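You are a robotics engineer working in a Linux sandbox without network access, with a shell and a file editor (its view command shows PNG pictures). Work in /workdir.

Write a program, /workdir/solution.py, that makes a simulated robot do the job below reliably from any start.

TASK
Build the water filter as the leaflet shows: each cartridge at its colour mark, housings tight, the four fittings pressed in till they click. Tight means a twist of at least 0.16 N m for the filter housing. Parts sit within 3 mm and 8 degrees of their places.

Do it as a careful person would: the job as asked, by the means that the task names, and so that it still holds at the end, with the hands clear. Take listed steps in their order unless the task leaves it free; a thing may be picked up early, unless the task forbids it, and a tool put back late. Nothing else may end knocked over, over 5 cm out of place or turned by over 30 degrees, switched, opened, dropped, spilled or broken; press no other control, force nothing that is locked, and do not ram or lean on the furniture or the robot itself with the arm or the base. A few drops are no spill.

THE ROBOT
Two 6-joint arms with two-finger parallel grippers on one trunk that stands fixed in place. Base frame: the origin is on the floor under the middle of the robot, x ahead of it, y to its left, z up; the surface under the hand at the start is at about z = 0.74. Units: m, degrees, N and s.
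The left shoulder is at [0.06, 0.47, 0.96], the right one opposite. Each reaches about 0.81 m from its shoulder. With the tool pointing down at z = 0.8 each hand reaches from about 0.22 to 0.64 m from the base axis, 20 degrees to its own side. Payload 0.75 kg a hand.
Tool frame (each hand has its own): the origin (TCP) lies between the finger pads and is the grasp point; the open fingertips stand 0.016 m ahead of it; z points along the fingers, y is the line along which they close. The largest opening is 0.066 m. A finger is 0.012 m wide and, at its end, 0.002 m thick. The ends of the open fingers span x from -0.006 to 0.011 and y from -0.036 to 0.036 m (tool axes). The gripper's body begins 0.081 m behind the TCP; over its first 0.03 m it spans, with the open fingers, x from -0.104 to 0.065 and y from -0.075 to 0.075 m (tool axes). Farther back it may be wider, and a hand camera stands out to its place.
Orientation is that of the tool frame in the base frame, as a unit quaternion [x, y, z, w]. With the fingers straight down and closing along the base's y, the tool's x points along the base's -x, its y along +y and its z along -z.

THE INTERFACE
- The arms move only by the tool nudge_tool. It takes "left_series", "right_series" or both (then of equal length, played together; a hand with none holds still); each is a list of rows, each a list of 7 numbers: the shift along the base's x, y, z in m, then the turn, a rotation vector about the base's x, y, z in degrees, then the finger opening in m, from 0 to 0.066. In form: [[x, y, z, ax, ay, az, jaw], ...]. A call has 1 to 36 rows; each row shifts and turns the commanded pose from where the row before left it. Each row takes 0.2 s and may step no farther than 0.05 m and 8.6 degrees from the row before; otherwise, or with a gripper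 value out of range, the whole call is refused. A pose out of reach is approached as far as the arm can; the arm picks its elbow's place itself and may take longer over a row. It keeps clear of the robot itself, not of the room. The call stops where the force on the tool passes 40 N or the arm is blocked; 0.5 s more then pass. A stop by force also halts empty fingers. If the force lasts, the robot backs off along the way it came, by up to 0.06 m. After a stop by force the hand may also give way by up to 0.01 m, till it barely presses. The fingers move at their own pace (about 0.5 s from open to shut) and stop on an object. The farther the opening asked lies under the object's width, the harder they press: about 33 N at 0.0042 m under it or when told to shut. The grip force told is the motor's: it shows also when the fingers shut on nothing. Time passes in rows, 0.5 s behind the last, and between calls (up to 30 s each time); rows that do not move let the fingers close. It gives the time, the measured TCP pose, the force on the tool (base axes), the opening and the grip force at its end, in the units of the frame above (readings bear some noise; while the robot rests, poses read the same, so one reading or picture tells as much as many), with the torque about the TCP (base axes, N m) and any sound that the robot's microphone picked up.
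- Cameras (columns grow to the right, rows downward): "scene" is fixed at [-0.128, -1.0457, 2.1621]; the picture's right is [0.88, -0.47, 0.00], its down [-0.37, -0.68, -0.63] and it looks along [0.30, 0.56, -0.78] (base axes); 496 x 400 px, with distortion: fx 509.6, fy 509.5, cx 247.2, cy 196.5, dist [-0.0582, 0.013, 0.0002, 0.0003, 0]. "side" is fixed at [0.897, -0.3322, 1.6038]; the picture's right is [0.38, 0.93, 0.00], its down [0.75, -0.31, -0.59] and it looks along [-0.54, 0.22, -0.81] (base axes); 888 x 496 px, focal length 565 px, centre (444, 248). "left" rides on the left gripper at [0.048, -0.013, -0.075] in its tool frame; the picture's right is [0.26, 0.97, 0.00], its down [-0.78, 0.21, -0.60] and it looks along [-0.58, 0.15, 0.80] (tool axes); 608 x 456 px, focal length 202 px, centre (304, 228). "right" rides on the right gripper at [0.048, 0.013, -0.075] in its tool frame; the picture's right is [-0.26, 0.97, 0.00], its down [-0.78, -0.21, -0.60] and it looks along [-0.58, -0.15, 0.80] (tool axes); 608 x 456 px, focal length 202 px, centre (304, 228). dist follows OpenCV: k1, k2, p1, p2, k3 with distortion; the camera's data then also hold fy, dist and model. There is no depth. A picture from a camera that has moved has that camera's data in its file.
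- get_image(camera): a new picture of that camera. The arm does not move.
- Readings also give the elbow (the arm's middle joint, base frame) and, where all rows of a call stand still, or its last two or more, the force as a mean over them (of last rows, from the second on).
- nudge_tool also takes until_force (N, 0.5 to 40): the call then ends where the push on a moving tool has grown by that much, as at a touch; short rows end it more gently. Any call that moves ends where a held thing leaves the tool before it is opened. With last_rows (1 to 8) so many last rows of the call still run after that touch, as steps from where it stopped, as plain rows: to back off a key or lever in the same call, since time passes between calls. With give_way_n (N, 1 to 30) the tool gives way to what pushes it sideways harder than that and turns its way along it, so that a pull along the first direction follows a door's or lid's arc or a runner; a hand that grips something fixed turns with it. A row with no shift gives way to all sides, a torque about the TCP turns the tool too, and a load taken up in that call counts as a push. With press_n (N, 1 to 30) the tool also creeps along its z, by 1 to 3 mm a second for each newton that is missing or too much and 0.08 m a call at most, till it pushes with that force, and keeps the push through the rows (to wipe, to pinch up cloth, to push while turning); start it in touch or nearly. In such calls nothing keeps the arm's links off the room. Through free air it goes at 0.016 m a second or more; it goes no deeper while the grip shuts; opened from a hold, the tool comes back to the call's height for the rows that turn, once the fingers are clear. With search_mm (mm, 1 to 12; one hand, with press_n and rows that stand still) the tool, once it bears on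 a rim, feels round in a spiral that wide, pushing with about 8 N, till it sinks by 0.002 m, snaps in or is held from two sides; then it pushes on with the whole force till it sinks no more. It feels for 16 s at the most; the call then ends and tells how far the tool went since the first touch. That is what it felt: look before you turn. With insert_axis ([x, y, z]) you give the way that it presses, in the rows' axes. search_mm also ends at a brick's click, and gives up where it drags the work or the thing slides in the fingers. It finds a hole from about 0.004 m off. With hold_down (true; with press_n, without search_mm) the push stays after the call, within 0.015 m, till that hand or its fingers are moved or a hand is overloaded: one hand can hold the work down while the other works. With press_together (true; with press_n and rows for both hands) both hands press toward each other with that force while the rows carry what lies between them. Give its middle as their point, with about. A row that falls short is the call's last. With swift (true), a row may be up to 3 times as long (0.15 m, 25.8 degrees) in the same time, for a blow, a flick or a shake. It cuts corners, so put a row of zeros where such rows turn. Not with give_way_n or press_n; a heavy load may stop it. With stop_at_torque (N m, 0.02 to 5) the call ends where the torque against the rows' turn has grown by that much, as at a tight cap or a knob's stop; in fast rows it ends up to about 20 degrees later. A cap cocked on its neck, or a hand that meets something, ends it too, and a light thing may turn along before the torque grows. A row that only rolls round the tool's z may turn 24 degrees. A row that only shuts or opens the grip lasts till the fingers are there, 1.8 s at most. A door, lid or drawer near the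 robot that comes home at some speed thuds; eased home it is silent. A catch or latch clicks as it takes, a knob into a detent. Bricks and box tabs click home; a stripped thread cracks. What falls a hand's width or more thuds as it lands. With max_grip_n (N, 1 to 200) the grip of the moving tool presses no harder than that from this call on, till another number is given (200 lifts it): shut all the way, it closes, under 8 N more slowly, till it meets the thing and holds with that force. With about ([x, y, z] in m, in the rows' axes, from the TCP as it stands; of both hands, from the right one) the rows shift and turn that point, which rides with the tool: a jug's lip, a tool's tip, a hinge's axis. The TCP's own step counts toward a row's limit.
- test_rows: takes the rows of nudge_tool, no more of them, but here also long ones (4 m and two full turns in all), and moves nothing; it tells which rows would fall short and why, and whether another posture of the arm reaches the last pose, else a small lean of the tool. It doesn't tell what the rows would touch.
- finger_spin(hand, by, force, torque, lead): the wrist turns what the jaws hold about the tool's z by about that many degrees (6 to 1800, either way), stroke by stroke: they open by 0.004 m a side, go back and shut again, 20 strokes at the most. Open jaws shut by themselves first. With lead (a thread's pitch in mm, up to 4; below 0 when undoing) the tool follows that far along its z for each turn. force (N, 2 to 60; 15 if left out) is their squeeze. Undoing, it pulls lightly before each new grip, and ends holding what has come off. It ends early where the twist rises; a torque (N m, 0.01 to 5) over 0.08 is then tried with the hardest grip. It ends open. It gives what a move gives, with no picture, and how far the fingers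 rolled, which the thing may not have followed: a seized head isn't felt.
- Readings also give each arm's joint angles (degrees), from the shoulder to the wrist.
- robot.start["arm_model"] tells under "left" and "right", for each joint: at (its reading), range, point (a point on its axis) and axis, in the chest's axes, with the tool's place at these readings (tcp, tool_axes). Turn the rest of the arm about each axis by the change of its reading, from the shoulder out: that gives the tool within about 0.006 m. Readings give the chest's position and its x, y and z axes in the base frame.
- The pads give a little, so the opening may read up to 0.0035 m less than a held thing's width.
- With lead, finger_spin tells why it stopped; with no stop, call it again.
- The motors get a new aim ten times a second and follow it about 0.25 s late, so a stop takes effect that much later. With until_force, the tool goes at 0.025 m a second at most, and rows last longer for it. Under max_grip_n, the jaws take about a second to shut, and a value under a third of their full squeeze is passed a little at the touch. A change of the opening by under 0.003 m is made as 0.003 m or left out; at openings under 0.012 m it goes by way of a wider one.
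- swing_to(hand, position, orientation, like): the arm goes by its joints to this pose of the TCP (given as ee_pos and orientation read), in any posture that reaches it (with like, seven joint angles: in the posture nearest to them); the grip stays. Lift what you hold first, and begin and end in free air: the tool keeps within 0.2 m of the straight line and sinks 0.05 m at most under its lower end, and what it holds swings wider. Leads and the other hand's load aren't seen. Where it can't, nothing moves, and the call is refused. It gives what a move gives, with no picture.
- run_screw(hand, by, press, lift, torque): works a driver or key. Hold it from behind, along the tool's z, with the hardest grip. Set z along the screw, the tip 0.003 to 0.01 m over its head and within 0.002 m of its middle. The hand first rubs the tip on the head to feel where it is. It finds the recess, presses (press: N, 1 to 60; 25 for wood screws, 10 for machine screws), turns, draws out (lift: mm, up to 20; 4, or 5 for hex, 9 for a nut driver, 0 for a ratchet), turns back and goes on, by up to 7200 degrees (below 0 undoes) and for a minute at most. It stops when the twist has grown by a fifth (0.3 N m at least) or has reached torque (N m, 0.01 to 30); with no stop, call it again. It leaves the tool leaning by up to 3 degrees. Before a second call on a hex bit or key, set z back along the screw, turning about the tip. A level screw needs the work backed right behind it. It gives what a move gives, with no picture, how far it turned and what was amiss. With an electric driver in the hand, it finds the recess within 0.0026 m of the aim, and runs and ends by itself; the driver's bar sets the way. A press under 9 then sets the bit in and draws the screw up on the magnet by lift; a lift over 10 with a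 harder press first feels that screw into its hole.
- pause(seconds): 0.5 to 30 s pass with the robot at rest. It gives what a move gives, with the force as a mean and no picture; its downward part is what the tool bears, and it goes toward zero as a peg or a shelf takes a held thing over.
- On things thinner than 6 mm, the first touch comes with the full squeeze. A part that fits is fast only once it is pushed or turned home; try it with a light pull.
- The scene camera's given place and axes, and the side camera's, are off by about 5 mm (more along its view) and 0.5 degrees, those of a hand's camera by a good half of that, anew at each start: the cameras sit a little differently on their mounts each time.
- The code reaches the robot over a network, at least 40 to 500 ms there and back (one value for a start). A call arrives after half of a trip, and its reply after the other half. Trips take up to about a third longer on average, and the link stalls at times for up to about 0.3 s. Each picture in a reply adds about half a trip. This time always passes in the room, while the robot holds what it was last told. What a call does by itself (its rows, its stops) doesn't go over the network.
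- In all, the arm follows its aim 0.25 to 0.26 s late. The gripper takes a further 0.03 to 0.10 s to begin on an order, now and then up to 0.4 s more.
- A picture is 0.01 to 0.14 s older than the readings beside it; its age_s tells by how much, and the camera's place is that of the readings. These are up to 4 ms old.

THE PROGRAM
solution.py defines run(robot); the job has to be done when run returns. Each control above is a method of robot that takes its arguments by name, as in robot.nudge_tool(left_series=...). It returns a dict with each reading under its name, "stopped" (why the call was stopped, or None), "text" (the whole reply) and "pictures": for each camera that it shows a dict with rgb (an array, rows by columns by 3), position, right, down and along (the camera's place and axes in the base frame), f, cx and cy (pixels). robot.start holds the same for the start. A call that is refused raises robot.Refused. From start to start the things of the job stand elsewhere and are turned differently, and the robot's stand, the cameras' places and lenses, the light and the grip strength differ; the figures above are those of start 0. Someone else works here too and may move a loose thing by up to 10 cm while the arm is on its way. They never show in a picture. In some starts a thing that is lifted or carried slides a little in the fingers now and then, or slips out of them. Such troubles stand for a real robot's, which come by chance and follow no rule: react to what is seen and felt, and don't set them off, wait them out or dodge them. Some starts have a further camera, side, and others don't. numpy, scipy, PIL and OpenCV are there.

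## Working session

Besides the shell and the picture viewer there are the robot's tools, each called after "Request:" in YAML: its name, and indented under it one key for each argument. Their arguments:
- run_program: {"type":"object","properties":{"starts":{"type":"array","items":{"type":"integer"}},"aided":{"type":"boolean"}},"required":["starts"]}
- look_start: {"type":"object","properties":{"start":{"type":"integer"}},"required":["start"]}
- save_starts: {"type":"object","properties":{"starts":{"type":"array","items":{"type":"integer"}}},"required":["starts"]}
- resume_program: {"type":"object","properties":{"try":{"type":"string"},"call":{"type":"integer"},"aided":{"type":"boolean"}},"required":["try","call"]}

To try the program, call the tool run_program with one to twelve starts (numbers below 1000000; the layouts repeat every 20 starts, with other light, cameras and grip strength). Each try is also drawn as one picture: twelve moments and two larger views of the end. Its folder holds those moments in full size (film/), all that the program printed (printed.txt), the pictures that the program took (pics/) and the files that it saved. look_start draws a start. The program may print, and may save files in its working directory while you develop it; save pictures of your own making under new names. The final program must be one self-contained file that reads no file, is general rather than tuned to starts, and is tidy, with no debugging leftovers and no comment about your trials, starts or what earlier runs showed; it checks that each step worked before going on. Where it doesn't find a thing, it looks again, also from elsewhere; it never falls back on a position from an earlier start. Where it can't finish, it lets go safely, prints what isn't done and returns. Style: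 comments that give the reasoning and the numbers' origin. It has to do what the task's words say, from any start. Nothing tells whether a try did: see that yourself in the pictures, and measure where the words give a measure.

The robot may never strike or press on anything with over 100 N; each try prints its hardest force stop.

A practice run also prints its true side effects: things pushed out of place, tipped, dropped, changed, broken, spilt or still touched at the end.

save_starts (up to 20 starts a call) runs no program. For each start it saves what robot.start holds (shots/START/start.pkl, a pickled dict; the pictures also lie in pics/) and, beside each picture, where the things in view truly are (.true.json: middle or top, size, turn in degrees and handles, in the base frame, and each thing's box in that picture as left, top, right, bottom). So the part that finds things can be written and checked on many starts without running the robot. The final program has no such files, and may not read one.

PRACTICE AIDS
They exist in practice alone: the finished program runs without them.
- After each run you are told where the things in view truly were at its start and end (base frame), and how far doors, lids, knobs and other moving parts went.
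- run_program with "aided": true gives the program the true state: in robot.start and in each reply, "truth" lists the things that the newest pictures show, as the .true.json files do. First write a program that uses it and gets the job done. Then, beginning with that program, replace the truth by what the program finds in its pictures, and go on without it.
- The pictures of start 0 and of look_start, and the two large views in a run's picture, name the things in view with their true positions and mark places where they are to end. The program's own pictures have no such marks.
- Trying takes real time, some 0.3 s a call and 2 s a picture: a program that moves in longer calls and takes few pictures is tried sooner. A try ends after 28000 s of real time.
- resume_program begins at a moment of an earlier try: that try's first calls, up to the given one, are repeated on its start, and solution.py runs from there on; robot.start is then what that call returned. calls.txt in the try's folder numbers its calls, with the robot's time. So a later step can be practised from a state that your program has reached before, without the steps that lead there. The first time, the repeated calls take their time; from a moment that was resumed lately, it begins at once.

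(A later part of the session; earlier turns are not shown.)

```bash
cd /workdir; cat src/f_*.py src/h_*.py
```

```text
# ------------------------------------------------------------------ planning
class Blocked(Trouble):
    """There is no room for a part or the hand that takes it."""


class Spot:
    """A pose for a part; given a world, in the frame of its manifold.

    The part goes there straight down from lift above; the last depth of that way is a close fit.
    """

    def __init__(self, pose, lift=28.0, depth=0.0, cost=0.0, world=None):
        self.local, self.lift, self.depth, self.cost, self.world = pose, lift, depth, cost, world

    @property
    def pose(self):
        return self.world.manifold @ self.local if self.world else self.local


def hand_cost(world, arm, tools, jaw, back, lift, without, leeway=0.0):
    """What speaks against tool poses that are also backed off along the fingers and lifted; inf if one cannot be.

    Leeway gives up so many mm, and twice as many degrees, of the room that a plan keeps in hand.
    """
    shape = tools.shape[:-2]
    tools, jaw, back = tools.reshape(-1, 4, 4), np.broadcast_to(jaw, shape).ravel(), np.broadcast_to(back, shape).ravel()
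    cost = np.full(len(tools), np.inf)
    left = np.nonzero(tools[:, 2, 2] < 0.1)[0]
    if len(left):
        left = left[slack(arm.joints(tools[left])) > -2 * leeway * DEG]
    if len(left):
        retreat = shift(-back[left, None] * Z)
        q = arm.joints(np.stack([tools[left], tools[left] @ retreat, shift(lift * Z) @ tools[left]]))
        room, swing = slack(q).min(0) + 2 * leeway * DEG, np.nan_to_num(np.abs(q - q[0])).max((0, 2))
        cost[left] = np.where((room > 0) & (swing < 45 * DEG), (6 / (np.maximum(room, 0) / DEG + 4)) ** 2 + swing ** 2, np.inf)
        cost[left] += 0.5 * (1 + tools[left, 2, 2]) + 0.05 * q[0, :, 5] ** 2
    for share in (0, 0.3, 0.65, 1):
        left = np.nonzero(np.isfinite(cost))[0]
        if len(left):
            gap = arm.clearance(tools[left] @ shift(-share * back[left, None] * Z), jaw[left], without, 10) + leeway
            cost[left] += np.where(gap > 1, (1 if share == 0 else 0.3) * (5 / (np.maximum(gap, 1) + 1)) ** 2, np.inf)
    return cost.reshape(shape)


def grasp_costs(world, arm, part, spot):
    kind = part.kind
    tools = spot.pose @ kind.grasps
    return kind.cost[:, None] / 2 + hand_cost(world, arm, tools, kind.jaw[:, None], kind.back[:, None], spot.lift, [part])


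def placing_costs(world, arm, spot):
    """The same for the part that the arm holds, for each of its symmetric twins."""
    kind = arm.part.kind
    tools = spot.pose @ kind.symmetry @ invert(arm.held)
    return hand_cost(world, arm, tools, kind.jaw[arm.row], kind.back[arm.row], spot.lift, [arm.part], 1.5)


def resting(world, shape, poses):
    """These poses, lowered till the shape touches the floor."""
    points = carry(poses, shape.feet)
    return shift((world.floor(points) - points[..., 2]).max(-1)[..., None] * Z) @ poses


def holder_spot(world, holder, yaw):
    x, y, tip, rim = holder
    return Spot(shift((x, y, tip)) @ yaw, rim - tip + 12, rim - tip, 2, world if tip else None)


def stopovers(world, part):
    """Endless free places where a part can be left, to be taken anew."""
    kind, rng = part.kind, world.rng
    rests = [rest for rest in kind.rests if rest[1] is not None]
    for _ in range(20000):
        yaw = turn(Z, rng.uniform(0, 2 * np.pi))
        if kind.holders and (not rests or rng.random() < 0.3):
            spot = holder_spot(world, kind.holders[rng.integers(len(kind.holders))], yaw)
            points = carry(spot.pose, kind.shape.skin[kind.shape.skin[:, 2] > spot.depth + 10])
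        else:
            attitude, cost = rests[rng.integers(len(rests))]
            at = rng.uniform(np.array(BOARD[0]) + 40, np.array(BOARD[1]) - 40)
            pose = resting(world, kind.shape, shift((*at, 0)) @ yaw @ attitude @ rng.choice(TURNS[:24 if kind.round else 1])
                           @ shift(-kind.shape.middle))
            drop = 6 * (kind.shape.radius < 30 and rng.random() < 0.15)    # for a small part held from below
            spot, points = Spot(shift(drop * Z) @ pose, cost=cost + drop), carry(pose, kind.shape.skin)
            if world.block(points, np.inf).min() < 15 or slab(points, BOARD, 0, np.inf).max() > -15:
                continue
        if world.distance(points, without=[part], ground=50).min() > 8:
            yield spot


def route(world, arms, part, goal, known=(), enough=8.0):
    """The cheapest chain of transfers to the goal: its cost, the first arm and grasp row, and the spots.

    Stopovers are drawn till a chain is good enough; what counts as good grows with their number.
    """
    def table(spot):
        return np.array([grasp_costs(world, arm, part, spot).min(1) for arm in arms])

    holder = next((arm for arm in arms if arm.part is part), None)
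    here, tables, hops, spots, first = table(Spot(part.pose)), [], np.zeros((0, 0)), [], []
    if not (holder or np.isfinite(here).any()):
        raise Blocked(f'no room to grasp the {part.kind.name}')
    for spot in islice(chain([goal], known, stopovers(world, part)), 250):
        spots.append(spot)
        tables.append(table(spot))
        if not np.isfinite(tables[0]).any():
            break
        first.append(placing_costs(world, holder, spot).min() if holder else (here + tables[-1]).min())
        hops = np.pad(hops, (0, 1))
        hops[-1] = hops[:, -1] = (np.array(tables) + tables[-1]).min((1, 2))
        rest, onward = dijkstra(hops + [3 + spot.cost for spot in spots], indices=0, return_predecessors=True)
        total = rest + first
        if total.min() < enough + 0.35 * len(spots):
            order = [total.argmin()]
            arm, row = np.unravel_index((here + tables[order[0]]).argmin(), here.shape)
            while order[-1]:
                order.append(onward[order[-1]])
            return total.min(), holder or arms[arm], row, [spots[k] for k in order]
    raise Blocked(f'no way to carry the {part.kind.name} to its place')


def vantages(world, arms, target, without):
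    """Arms and tool poses from which a hand camera looks down on a point: the best first, then from other sides."""
    leans = turn(Y, np.pi - np.arange(0, 61, 15) * DEG)[:, None, None]
    tools = (shift(target) @ TURNS[::2, None, None, None] @ leans @ TURNS[::6, None]
             @ shift([(-35, 0, -distance) for distance in (95, 130, 170)])).reshape(-1, 4, 4)
    tools = tools[place(tools)[:, 2] > 120]                             # above parts whose place is not known
    sights = place(tools @ MOUNTS['left']) - target
    rays = unit(sights)
    hidden = world.distance(target + rays[:, None] * np.arange(30, 160, 10)[:, None], 0, without).min(1) < 5
    costs = np.array([0.3 * hand_cost(world, arm, tools, OPEN, 0, 0, []) + np.abs(arm.joints(tools) - arm.q) @ LEVERS / 1000
                      for arm in arms]) + 5 * hidden + 4 * (1 - rays[:, 2]) + norm(sights) / 60
    costs = np.nan_to_num(costs, nan=np.inf, posinf=np.inf)
    while np.isfinite(costs.min()):
        k, best = np.unravel_index(costs.argmin(), costs.shape)
        yield arms[k], tools[best]
        costs += 4 * (rays @ rays[best] > 0.85)


def best_stroke(world, arms, seat):
    """The arm, the grasp in the middle of the stroke, and the angle of the longest easy turn of a housing."""
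    step, count = 7.5 * DEG, 48
    grasps = (turn(Z, step * np.arange(count)) @ shift(np.array([62, 80])[:, None] * Z)[:, None, None]
              @ turn(Y, np.pi - np.arange(-75, 76, 5) * DEG)[:, None] @ shift(-PAD)).reshape(-1, count, 4, 4)
    options = []
    for arm in arms:
        tools = shift(4.5 * Z) @ seat.pose @ grasps
        costs, q = hand_cost(world, arm, tools, OPEN, 0, 4.5, []), arm.joints(tools)
        costs[np.abs(q - np.roll(q, 1, 1)).max(2) > 17 * DEG] = np.inf    # the wrist would flip
        worst = hand_cost(world, arm, tools, OPEN, 50, 0, [])
        for half in range(1, 15):
            worst = np.max([worst, np.roll(costs, half, 1), np.roll(costs, -half, 1)], axis=0)
            options.append((40 / half + worst.min(), arm, grasps.reshape(-1, 4, 4)[worst.argmin()], 2 * half * step))
    cost, *stroke = min(options, key=lambda option: option[0])
    if np.isinf(cost):
        raise Blocked('no room to turn the housing')
    return stroke


def way(world, arm, goal):
    """Joint positions that take the hand, with the part it holds, to the goal: up as far as needed, over, down."""
    if np.isnan(goal).any():
        raise Trouble(f'out of the {arm.name} arm\'s reach')
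    raises = np.array([(0, -up, fold, 0, 0, 0) for up, fold in
                       ((0, 0), (5, 0), (10, 0), (10, 8), (17, 2), (20, 14), (27, 4), (36, 22), (45, 10))]) * DEG
    best, part = None, arm.part
    for first, last in sorted(product(raises, raises), key=lambda pair: -pair[0][1] - pair[1][1]):
        corners = [arm.q, np.clip(arm.q + first, LOW, HIGH), np.clip(goal + last, LOW, HIGH), goal]
        path = np.vstack([arm.q] + [np.linspace(a, b, int(np.abs(b - a) @ LEVERS / 22) + 2)[1:]
                                    for a, b in zip(corners, corners[1:])])
        tools = arm.tool(path)
        gap = arm.clearance(tools, arm.width if part else arm.jaw, [part], 22)
        if part:
            points = carry(tools @ arm.held, part.shape.skin[::3])
            gap = np.minimum(gap, world.distance(points, without=[part], limit=22).min(1))
        # Fast moves stray by some millimetres and cut corners, so the room asked for grows away from the ends.
        gone = np.r_[0, np.cumsum(np.abs(np.diff(path, axis=0)) @ LEVERS)]
        wanted = np.minimum(np.minimum(gap[0] + 0.15 * gone, gap[-1] + 0.15 * (gone[-1] - gone)) - 2, 20)
        lack = (wanted - gap).max()
        if best is None or lack < best[0]:
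            best = lack, gap.min() - min(gap[0], gap[-1], 3), path[1:]
        if lack <= 0:
            break
    if best[1] < -1:
        raise Trouble('no free way for the arm')
    return best[2], 1.0 if best[0] <= 0 else 0.4
# -------------------------------------------------------------------- skills
# Where a part that has met a rim is tried next (mm): the fits have about 1 mm of play, and the aim errs by as much.
TAPS = [(0, 0, 0), (0, 0, 0)] + [spin(turn(Z, k * 137.5 * DEG), 0.8 * np.sqrt(k) * X) for k in range(2, 12)]
# A housing stands on its thread 9 mm above the seal and is home after three turns.
THREAD, HOME = 9.0, 1080 * DEG


def travel(arm, tool):
    arm.follow(*way(arm.world, arm, arm.joints(tool)))


def aim(arm, spot, height=0.0, offset=0.0):
    """The tool pose that puts the held part so far above a spot."""
    return shift(height * Z + offset) @ spot.pose @ invert(arm.held)


def above(part, spot):
    return (place(part.pose) - place(spot.pose))[2]


def push(arm, tool, force, pace=0.15, **options):
    """Moves the held part to where it may touch, bearing down on it with this force."""
    arm.world.jolt(0.15)
    return arm.line(tool, pace, rest=2, free=False, bend=arm.bend(-force * Z, place(arm.part.pose)), **options)


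def inspect(arm):
    """Finds how the part sits in the fingers: about as it was taken, or slipped."""
    part, world = arm.part, arm.world
    if not arm.holds(part.kind.width[arm.row]):
        raise Trouble(f'the {part.kind.name} slipped out of the fingers')
    view = arm.look()
    pads, taken = arm.tool() @ shift(PAD + 10 * Z), arm.tool() @ arm.taken
    give = ((1, 0.4, 1), (3, 4, 3)) if part.kind is SEAL else ((0.5, 0.3, 0.5), (0.7, 1, 0.7))
    near = fit(world, [view], part, taken, doubt(pads, taken, *give), (2.5, 1.2))
    far = fit(world, [view], part, taken, doubt(pads, taken, (4, 0.5, 4), (3, 10, 3)), (12, 6, 2.5, 1.2))
    arm.shares = near[0], far[0]
    # A free fit gains up to 0.13 by chance. Too little of the spout is in view to go by.
    if part.kind is not SPOUT and far[0] > max(near[0] + 0.15, 0.5):
        part.pose = far[1]
        arm.hold(part)
    elif part.kind is not SPOUT and near[0] > 0.25:
        part.pose, arm.held = near[1], invert(arm.tool()) @ near[1]
    if part.kind is METER:
        arm.regard(read_dial(world, [view], part))


def let_go(arm, jaw, back):
    """Opens the fingers and draws them back."""
    arm.relax()
    arm.part = None
    arm.grip(jaw)
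    tools = arm.tool() @ shift(-np.linspace(back, 0, 6)[:, None] * Z)
    arm.line(tools[np.argmax(slack(arm.joints(tools)) > -4 * DEG)], 0.5, rest=2)


def insert(arm, spot):
    """Lowers the held part into its fit. Where it stays on the rim it is lifted and tried a little aside."""
    for count, offset in enumerate(TAPS):
        arm.line(aim(arm, spot, spot.depth + 2.5, offset), rest=2)
        if count % 4 == 1:
            arm.world.jolt(0.5)
            inspect(arm)
        arm.settle(aim(arm, spot, spot.depth + 2.5, offset), 0.8)
        push(arm, aim(arm, spot, max(spot.depth - 7, 0), offset), 1.5)
        if above(arm.part, spot) < spot.depth - 3:
            inspect(arm)
            if above(arm.part, spot) < spot.depth - 2.5 and norm(place(arm.part.pose - spot.pose)[:2]) < 4:
                return
    arm.line(aim(arm, spot, spot.lift))
    raise Trouble(f'the {arm.part.kind.name} does not go in')


def lower(arm, spot):
    """Puts the held part down on the board or into a loose fit."""
    if spot.depth:
        insert(arm, spot)
    if above(arm.part, spot) > 1.5:
        push(arm, aim(arm, spot), 1)


def press(arm, spot):
    """Pushes a fitting home, harder and harder till it clicks; that takes 12 to 18 N."""
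    insert(arm, spot)
    for force in (5, 12, 18, 24, 30, 36):
        reply = push(arm, aim(arm, spot), force, may_stop=True)
        if 'snap' in str(reply.get('heard')):
            arm.part.fitted = True
            push(arm, aim(arm, spot), force / 2, may_stop=True)
        if arm.part.fitted or reply['stopped']:
            return


def hook(arm, spot):
    """Puts a seal over its neck like a tyre: the far side first, drawn against the neck, then the pinched side."""
    def at(out, height, tilt):
        far = -unit(spin(spot.pose, carry(invert(arm.held), PAD + 14 * Z)) * [1, 1, 0])
        return shift(out * far) @ about(place(spot.pose) + height * Z - 26 * far, np.cross(Z, far), tilt * DEG) @ aim(arm, spot, height)

    lean = next((lean for lean in (14, 11, 8) if slack(arm.joints(at(4, 16, lean))) > -3 * DEG), 5)
    arm.line(at(4, 16, lean), rest=2)
    inspect(arm)
    arm.settle(at(4, 16, lean), 1)
    # At the end the inner fingertip bears on the rim, so the wall's lower half is surely over the neck.
    for out, height, tilt, force in ((4, 4, lean, 0), (-3, 3, lean, 0), (-1.5, -4, 0, 1.5)):
        push(arm, at(out, height, tilt), force)


def sweep(arm, seat, grasp, to, turned, pace, **options):
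    """Turns the hand round a housing's axis to an azimuth; clockwise it sinks with the thread. Gives the angle gone."""
    def azimuth():
        pose = invert(seat.pose) @ arm.tool() @ invert(grasp)
        return np.arctan2(pose[1, 0], pose[0, 0])

    start = azimuth()
    angles = np.linspace(start, to, int(abs(to - start) / (3 * DEG)) + 2)[1:]
    heights = THREAD * np.maximum(1 - (turned + np.maximum(start - angles, 0)) / HOME, 0)
    reply = arm.follow(arm.joints(shift(heights[:, None] * Z) @ seat.pose @ turn(Z, angles) @ grasp), pace, free=False, **options)
    return start - azimuth(), reply
```

```bash
cd /workdir; cat src/g_*.py
```

```text
# ------------------------------------------------------------- finding things
SIGHT = 520.0                                                          # a hand camera's useful range


def find_board(views):
    """The robot's base in the work frame, to about 15 mm, and the share of all green that the board explains."""
    def level(x, y, z):
        return np.stack(np.broadcast_arrays(np.arange(*x, 5.0)[:, None], np.arange(*y, 5.0), z), -1)

    table, patch, green = level((0, 1000), (-900, 900), 740 - TABLE), level((-140, 350), (-500, 500), 0), 0
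    for view in views:
        r, g, b = np.moveaxis(sample(cv2.GaussianBlur(view.image, (0, 0), 1), view.project(table)), -1, 0)
        green = green + np.float32(view.shows(table) & (g > 1.06 * r + 0.01) & (g > 1.1 * b + 0.01))
    fits = []
    for yaw in range(-20, 21):
        local = spin(turn(Z, -yaw * DEG), patch)
        bare = np.float32((slab(local, BOARD, 0, 1) < 0) & (slab(local, MANIFOLD, 24.5, 1) > 0))
        score = cv2.matchTemplate(green, cv2.GaussianBlur(bare, (0, 0), 2), cv2.TM_CCORR)
        origin = table[np.unravel_index(score.argmax(), score.shape)] - patch[0, 0]
        fits.append((invert(shift(origin) @ turn(Z, yaw * DEG)), score.max() / max(green.sum(), 1) - 2e-4 * yaw ** 2))
    return max(fits, key=lambda fit: fit[1])


def find_leaflet(world, views):
    """Places the leaflet, which stands close behind the work, by its white sheet's edges against the table."""
    width, height, _ = LEAFLET
    share = np.linspace(0.02, 0.98, 30)[:, None]
    edges = np.vstack([(share - 0.5) * width * Y, share * height / 2 * Z + width / 2 * Y, share * height / 2 * Z - width / 2 * Y])
    for span, widths in ((25, (8, 5, 3)), (10, (4, 2)), (4, (2, 1))):
        pose, rows = world.leaflet, []
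        points, along, outward = carry(pose, edges), *(spin(pose, np.repeat(v, 30, 0)) for v in ([Y, Z, Z], [-Z, Y, -Y]))
        for view in views:
            seen = view.sees(points)
            if seen.any():
                pixels, normal, gain = view.across(points[seen], along[seen], outward[seen])
                steps, tints = profiles(view.tints, pixels, normal, span)
                rows.append((*peaks(steps, gaussian_filter1d(tints[..., 0] - tints[..., 1], 1.5, axis=1, order=1) / 0.03),
                             np.c_[gain[:, :2], np.cross(points[seen] - place(pose), gain)[:, 2]]))
        x = align(*map(np.concatenate, zip(*rows)), np.zeros(3), np.diag([15, 15, 3 * DEG]) ** 2, widths, 500)[1]
        world.leaflet = moved(pose, (x[0], x[1], 0, 0, 0, x[2]))


def likeness(tints, colours):
    """How much tints look like colours, from 0 to 1."""
    miss = (tints - MEANS[colours]) / SPREADS[colours]
    return 1 / (1 + (dot(miss, miss) / 10) ** 2)


def balance(view, world, gain):
    """Gives the view its tints. The gain that it returns serves for a later view that shows too little board."""
    points = np.stack(np.broadcast_arrays(np.arange(-33, 245, 14.0)[:, None], np.arange(-410, 411, 14.0), 0), -1).reshape(-1, 3)
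    points = points[(world.block(points, np.inf) > 3) & (norm(points - view.eye) < 500)]
    image = cv2.GaussianBlur(view.image, (0, 0), 0.6)
    colours = sample(image, view.project(points)[None])[0][view.sees(points, world)]
    colours = colours[colours[:, 1] > 1.08 * colours[:, ::2].max(1)]
    if len(colours) > 20:
        gain = GREEN / np.median(colours, axis=0)
    logs = np.log(image * np.float32(gain) + 0.03)
    view.tints = np.dstack([logs[..., 0] - logs[..., 1], logs[..., 2] - logs[..., 1], logs.mean(2)])
    view.tints[image.min(2) > 0.88] = 0.02, -0.07, -0.05                # clipped: white, whatever the cast
    return gain


def backing(view, world, pixels):
    """The colour of the bare ground behind pixels."""
    ground = view.at_height(pixels, 0)
    deck = np.minimum(world.block(ground), world.block(view.at_height(pixels, DECK), np.inf)) < 0
    return np.select([deck, slab(ground, BOARD, 0, 1) < 0], [COLOURS.index('white'), COLOURS.index('board')], COLOURS.index('wood'))


def backdrop(view, world):
    """For every other pixel: where its ray meets the board's level, how unlike the bare ground it looks, its weight."""
    pixels = np.stack(np.meshgrid(*(np.arange(0, size, 2.0) for size in view.size)), -1)
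    ground, sheet = view.at_height(pixels, 0), invert(world.leaflet)
    eye, local = carry(sheet, view.eye), carry(sheet, ground)
    through = eye + (local - eye) * (eye[0] / np.minimum(eye[0] - local[..., :1], -1e-3))
    leaflet = (local[..., 0] > -9) & (np.abs(through[..., 1]) < LEAFLET[0] / 2 + 4)
    known = (ground[..., 0] > -62) & (norm(ground[..., :2]) < 700) & ~leaflet      # the table's front edge is at -70
    colours = backing(view, world, pixels)
    usual = likeness(view.tints[::2, ::2], colours)
    usual[(colours == COLOURS.index('wood')) & (view.image[::2, ::2, :2].min(2) > 0.96)] = 1       # glare
    usual[cv2.morphologyEx(np.uint8(colours), cv2.MORPH_GRADIENT, np.ones((3, 3))) > 0] = 1        # borders
    return np.float32(ground), np.float32((1 - usual) * known), np.float32(0.3 + 0.7 * known)


class Evidence:
    """What a view, at half its size, says for and against each colour of a part that is not among the known things."""

    def __init__(self, view, world, part):
        view.backdrop = view.backdrop or backdrop(view, world)
        self.view, (self.ground, unusual, weight) = view, view.backdrop
        covered = np.zeros(unusual.shape, np.uint8)
        for thing in world.riders + world.parts:
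            if thing is not part and view.shows(thing.middle, -150):
                for piece in thing.shape.solid:
                    corners = view.project(carry(thing.pose, piece.hull)).clip(-2000, 2000) / 2
                    cv2.fillConvexPoly(covered, cv2.convexHull(corners.round().astype(np.int32)), 1)
        centres, radii = view.fingers
        sizes = 0.6 * view.focal[0] * (radii + 2) / norm(centres - view.eye)
        for pixel, size in zip((view.project(centres) / 2).clip(-2000, 2000).astype(int).tolist(), sizes):
            cv2.circle(covered, pixel, int(size), 1, -1)
        self.bare = weight * (1 - cv2.dilate(covered, np.ones((2, 2), np.uint8)))
        self.colours = np.unique(part.shape.colours)
        like = np.dstack([likeness(view.tints[::2, ::2], colour) for colour in self.colours])
        self.pro, self.contra = like * (unusual * self.bare)[..., None], (1 - like) * self.bare[..., None]

    def weigh(self, shape, poses):
        """For each pose, the sum of the evidence and of its weight."""
        eyes = carry(invert(poses), self.view.eye) - shape.middle
        directions = (eyes @ DIRECTIONS.T).argmax(1)
        points, colours = (table[directions] for table in shape.probes)
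        x, y = np.moveaxis((self.view.project(carry(poses, points)) / 2 + 0.5).clip(-1, 999).astype(int), -1, 0)
        inside = (x >= 0) & (y >= 0) & (x < self.bare.shape[1]) & (y < self.bare.shape[0])
        at = y * inside, x * inside, np.searchsorted(self.colours, np.arange(len(COLOURS)))[colours]
        pro, contra, bare = self.pro[at] * inside, self.contra[at] * inside, self.bare[at[:2]] * inside
        weight = np.minimum(200 / norm(eyes), 1.3) ** 2 / SPOTS
        telling = TELLING[colours[:, :SPOTS]] / TELLING[colours[:, :SPOTS]].mean(1, keepdims=True)
        return weight * (dot(telling, (pro - contra)[:, :SPOTS]) - 1.8 * pro[:, SPOTS:].sum(1)), weight * dot(telling, bare[:, :SPOTS])


def colour_score(evidence, shape, poses):
    total, middles = np.zeros((2, len(poses))), carry(poses, shape.middle)
    for one in evidence:
        near = one.view.shows(middles, -30) & (norm(middles - one.view.eye) < SIGHT)
        total[:, near] += one.weigh(shape, poses[near])
    return total[0] / (total[1] + 0.25)


def guesses(world, evidence, kind, zone):
    """Likely resting poses in the zone: random ones that put a spot of the part on a pixel of its colour, then bred."""
    shape, rng, rests = kind.shape, world.rng, np.array([rest for rest, _ in kind.rests])

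    def best(poses, count):
        scores = colour_score(evidence, shape, poses) - 9 * ~zone(carry(poses, shape.middle))
        marks, kept = carry(poses, kind.marks), []
        while len(kept) < count and scores.max(initial=-1) > -0.3:
            kept.append(scores.argmax())
            twins = carry(poses[kept[-1]] @ kind.symmetry[::24], kind.marks)
            gaps = norm(marks[:, None] - twins).max(2).min(1)
            scores -= 9 * (gaps < 10) + 0.6 / count * (gaps < 3 * shape.radius)                # keeps them varied
        return poses[kept]

    poses = np.zeros((0, 4, 4))
    for one in evidence:
        for colour, pro in zip(one.colours, np.moveaxis(one.pro, 2, 0)):
            chance = np.float64(pro ** 2 * (pro > 0.3) * zone(one.ground, 100) * (norm(one.ground - one.view.eye) < SIGHT)).ravel()
            count = int(min(3 * chance.sum(), 6000 / len(evidence) ** 0.5 / len(one.colours)))
            if count:
                pixels = 2.0 * np.c_[np.unravel_index(rng.choice(len(chance), count, p=chance / chance.sum()), pro.shape)[::-1]]
                attitude = turn(Z, rng.uniform(0, 2 * np.pi, count)) @ rests[rng.integers(len(rests), size=count)]
                spots = spin(attitude, rng.choice(shape.skin[shape.colours == colour], (count, 1)))[:, 0]
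                heights = spots[:, 2] - (attitude[:, 2, :3] @ shape.feet.T).min(1)
                heights += world.floor(one.view.at_height(pixels, heights))
                poses = np.r_[poses, shift(one.view.at_height(pixels, heights) - spots) @ attitude]
    for count, size in ((60, 6), (30, 4), (16, 2.5), (12, 1.5)):
        poses = np.repeat(best(poses, count), 25, axis=0)
        if not len(poses):
            return poses
        steps = size * rng.standard_normal((len(poses), 3)) * (np.arange(len(poses)) % 25 > 0)[:, None]
        middles = carry(poses, shape.middle)
        poses = resting(world, shape, shift(middles + steps * [1, 1, 0]) @ turn(Z, steps[:, 2] * 2.5 * DEG) @ shift(-middles) @ poses)
    poses = best(poses, 8)
    scores = colour_score(evidence, shape, poses)
    return poses[scores > scores.max(initial=-1) - 0.25]


def doubt(frame, pose, shifts, turns):
    """The covariance of a pose that may have shifted along a frame's axes and turned (degrees) about them."""
    slope = block_diag(frame[:3, :3], frame[:3, :3])
    slope[:3, 3:] = np.cross(frame[:3, :3].T, place(pose) - place(frame)).T
    return slope @ np.diag(np.r_[shifts, np.array(turns) * DEG] ** 2) @ slope.T


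def fit(world, views, part, prior, spread, sizes, creases=False):
    """Moves a pose till the part's outline lies on edges that have its colour inside; sizes are how far (mm) to look.

    Gives the share of the outline that fits, the pose and its covariance.
    """
    pose, lenient = prior, [COLOURS.index('chrome'), COLOURS.index('clear')]
    for size in sizes:
        rows = []
        for view in views:
            points, along, outward, colours = part.shape.outline(carry(invert(pose), view.eye), creases)
            points = carry(pose, points)
            seen = view.sees(points, world, [part])
            if seen.sum() > 4:
                scale = view.focal[0] / norm(points[seen] - view.eye).mean()
                pixels, normal, gain = view.across(points[seen], spin(pose, along[seen]), spin(pose, outward[seen]))
                steps, values = profiles(view.image, pixels, normal, max(int(size * scale), 1) + 3)
                strength = norm(2 * gaussian_filter1d(np.sqrt(values), 1.5, axis=1, order=1)) / 0.04
                tints = profiles(view.tints, pixels, normal, steps[-1] + 2)[1]
                like = likeness(tints, colours[seen, None])
                gate = (0.15 + 0.85 * like[:, :-8]) * (1 - 0.4 * like[:, 8:])
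                # Chrome and clear walls have no colour to go by, only the plain ground outside them.
                plain = likeness(tints[:, 8:], backing(view, world, pixels)[:, None])
                gate = np.where(np.isin(colours[seen, None], lenient), 0.35 + 0.65 * plain, gate)
                gate[colours[seen] < 0] = 0.8
                found, weight = peaks(steps, strength, gate)
                unit_size = max(scale * size / 2.5, 1)
                rows.append((found / unit_size, weight, np.c_[gain, np.cross(points[seen] - place(pose), gain)] / unit_size))
        if not rows:
            return 0.0, prior, spread
        columns = [np.concatenate(column) for column in zip(*rows)]
        _, x, information, matched = align(*columns, difference(prior, pose), spread, (1.5, 1), 300 * (size > 4))
        pose = moved(pose, x)
    return matched.sum() / (len(matched) + 5), pose, np.linalg.inv(information / 3 + np.linalg.inv(spread))


def judge(world, evidence, part, guess, spread, sizes):
    """Fits a part near a guess. Gives (quality, pose, covariance); quality adds up its outline's fit and its colours'."""
    middle = carry(guess, part.shape.middle)
    views = sorted((one.view for one in evidence if one.view.shows(middle, -30)), key=lambda view: norm(view.eye - middle))[:5]
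    _, pose, spread = fit(world, views, part, guess, spread, sizes)
    share = fit(world, views, part, pose, spread / 99, (1.8,), creases=True)[0]
    overlap = -world.distance(carry(pose, part.shape.skin), without=[part], limit=0).min()
    return share + colour_score(evidence, part.shape, pose[None])[0] - 0.1 * max(overlap - 2.5, 0), pose, spread


def find(world, views, part, hints, zone=None):
    """The best judged of the hinted poses, and of those in which a part may rest in the zone or stand in a holder."""
    evidence, best = [Evidence(view, world, part) for view in views], (-1, part.pose, part.spread)
    if zone:
        hints = chain(hints, guesses(world, evidence, part.kind, zone),
                      [holder_spot(world, holder, yaw @ turn(Y, 3.5 * DEG)).pose for holder in part.kind.holders
                       for yaw in TURNS[::1 if part.kind is SPOUT else 99] if zone(np.array(holder[:3]))])
    for guess in hints:
        # Mostly a part lies flat, which pins its height and tilt; it may also lean, as on the board's edge.
        for lean, handicap in ((0.2, 0), (6, 0.07)):
            spread = doubt(shift(carry(guess, part.shape.middle)), guess, (3, 3, lean / 2), (lean, lean, 8))
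            quality, pose, spread = judge(world, evidence, part, guess, spread, (6, 2.5, 1.2))
            if quality - handicap > best[0]:
                best = quality - handicap, pose, spread
            if quality > 1.2 or quality < best[0] - 0.4:
                break
    return best


def read_dial(world, views, meter):
    """The turn about its axis that makes the arcs of the meter's scale fit; none if they are not to be read."""
    ring = circle((0, 0, 36.1), 10.7, 180)[0]
    angle = wrap(np.arctan2(ring[:, 1], ring[:, 0])) / DEG                # 0 is the dial's top
    arcs = np.select([np.abs(angle[:, None]) > 132, angle[:, None] > -30, angle[:, None] > -78],
                     [(0, 0), (-0.5, -0.3), (0.1, -0.7)], (0.7, 0))      # tints: blank, green, yellow, red
    turned = np.stack([np.roll(arcs - arcs.mean(0), k, axis=0) for k in range(180)])
    score, total = np.zeros(180), 1e-6
    for view in views:
        eye = carry(invert(meter.pose), view.eye) - 36 * Z
        seen = view.sees(carry(meter.pose, ring), world, [meter])
        if unit(eye)[2] > 0.3 and seen.mean() > 0.7:
            points = ring * np.linspace((0.85, 0.85, 1), (1.15, 1.15, 1), 5)[:, None]
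            tints = sample(view.tints, view.project(carry(meter.pose, points.reshape(-1, 3)).reshape(points.shape))).mean(0)[:, :2]
            tints = (tints - tints[seen].mean(0)) * seen[:, None]
            weight = unit(eye)[2] * (200 / norm(eye)) ** 3
            score += weight * np.einsum('knc,nc->k', turned, tints) / np.linalg.norm(turned[0]) / np.linalg.norm(tints)
            total += weight
    legible = score.max() / total > 0.6
    meter.oriented |= legible
    return turn(Z, legible * (2 * score.argmax() - 1) * DEG)


def read_marks(world, views):
    """The kinds of cartridge for the necks, by the coloured squares on the manifold's front; None if unclear."""
    tints = []
    for neck in NECKS:
        square = carry(world.manifold, np.array([(MANIFOLD[0][0], neck[1] + 26 + y, 16.5 + z) for y in (-2, 2) for z in (-2, 2)]))
        sizes = np.array([np.ptp(view.project(square), axis=0).prod() * view.sees(square, world).all()
                          * (unit(square[0] - view.eye)[0] > 0.25) for view in views])
        best = [views[k] for k in np.argsort(-sizes)[:3] if sizes[k] > 0]
        if not best:
            return None
        tints.append(np.median([sample(view.tints, view.project(square)[None])[0].mean(0) for view in best], axis=0))
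    red, blue, bright = np.array(tints).T
    orange = np.argmax(red - blue)
    black, white = sorted({0, 1, 2} - {orange}, key=lambda k: bright[k])
    if np.ptp(red - blue) < 0.4 or bright[white] - bright[black] < 0.3:
        return None
    return [CARTRIDGES[[white, black, orange].index(k)] for k in range(3)]
```

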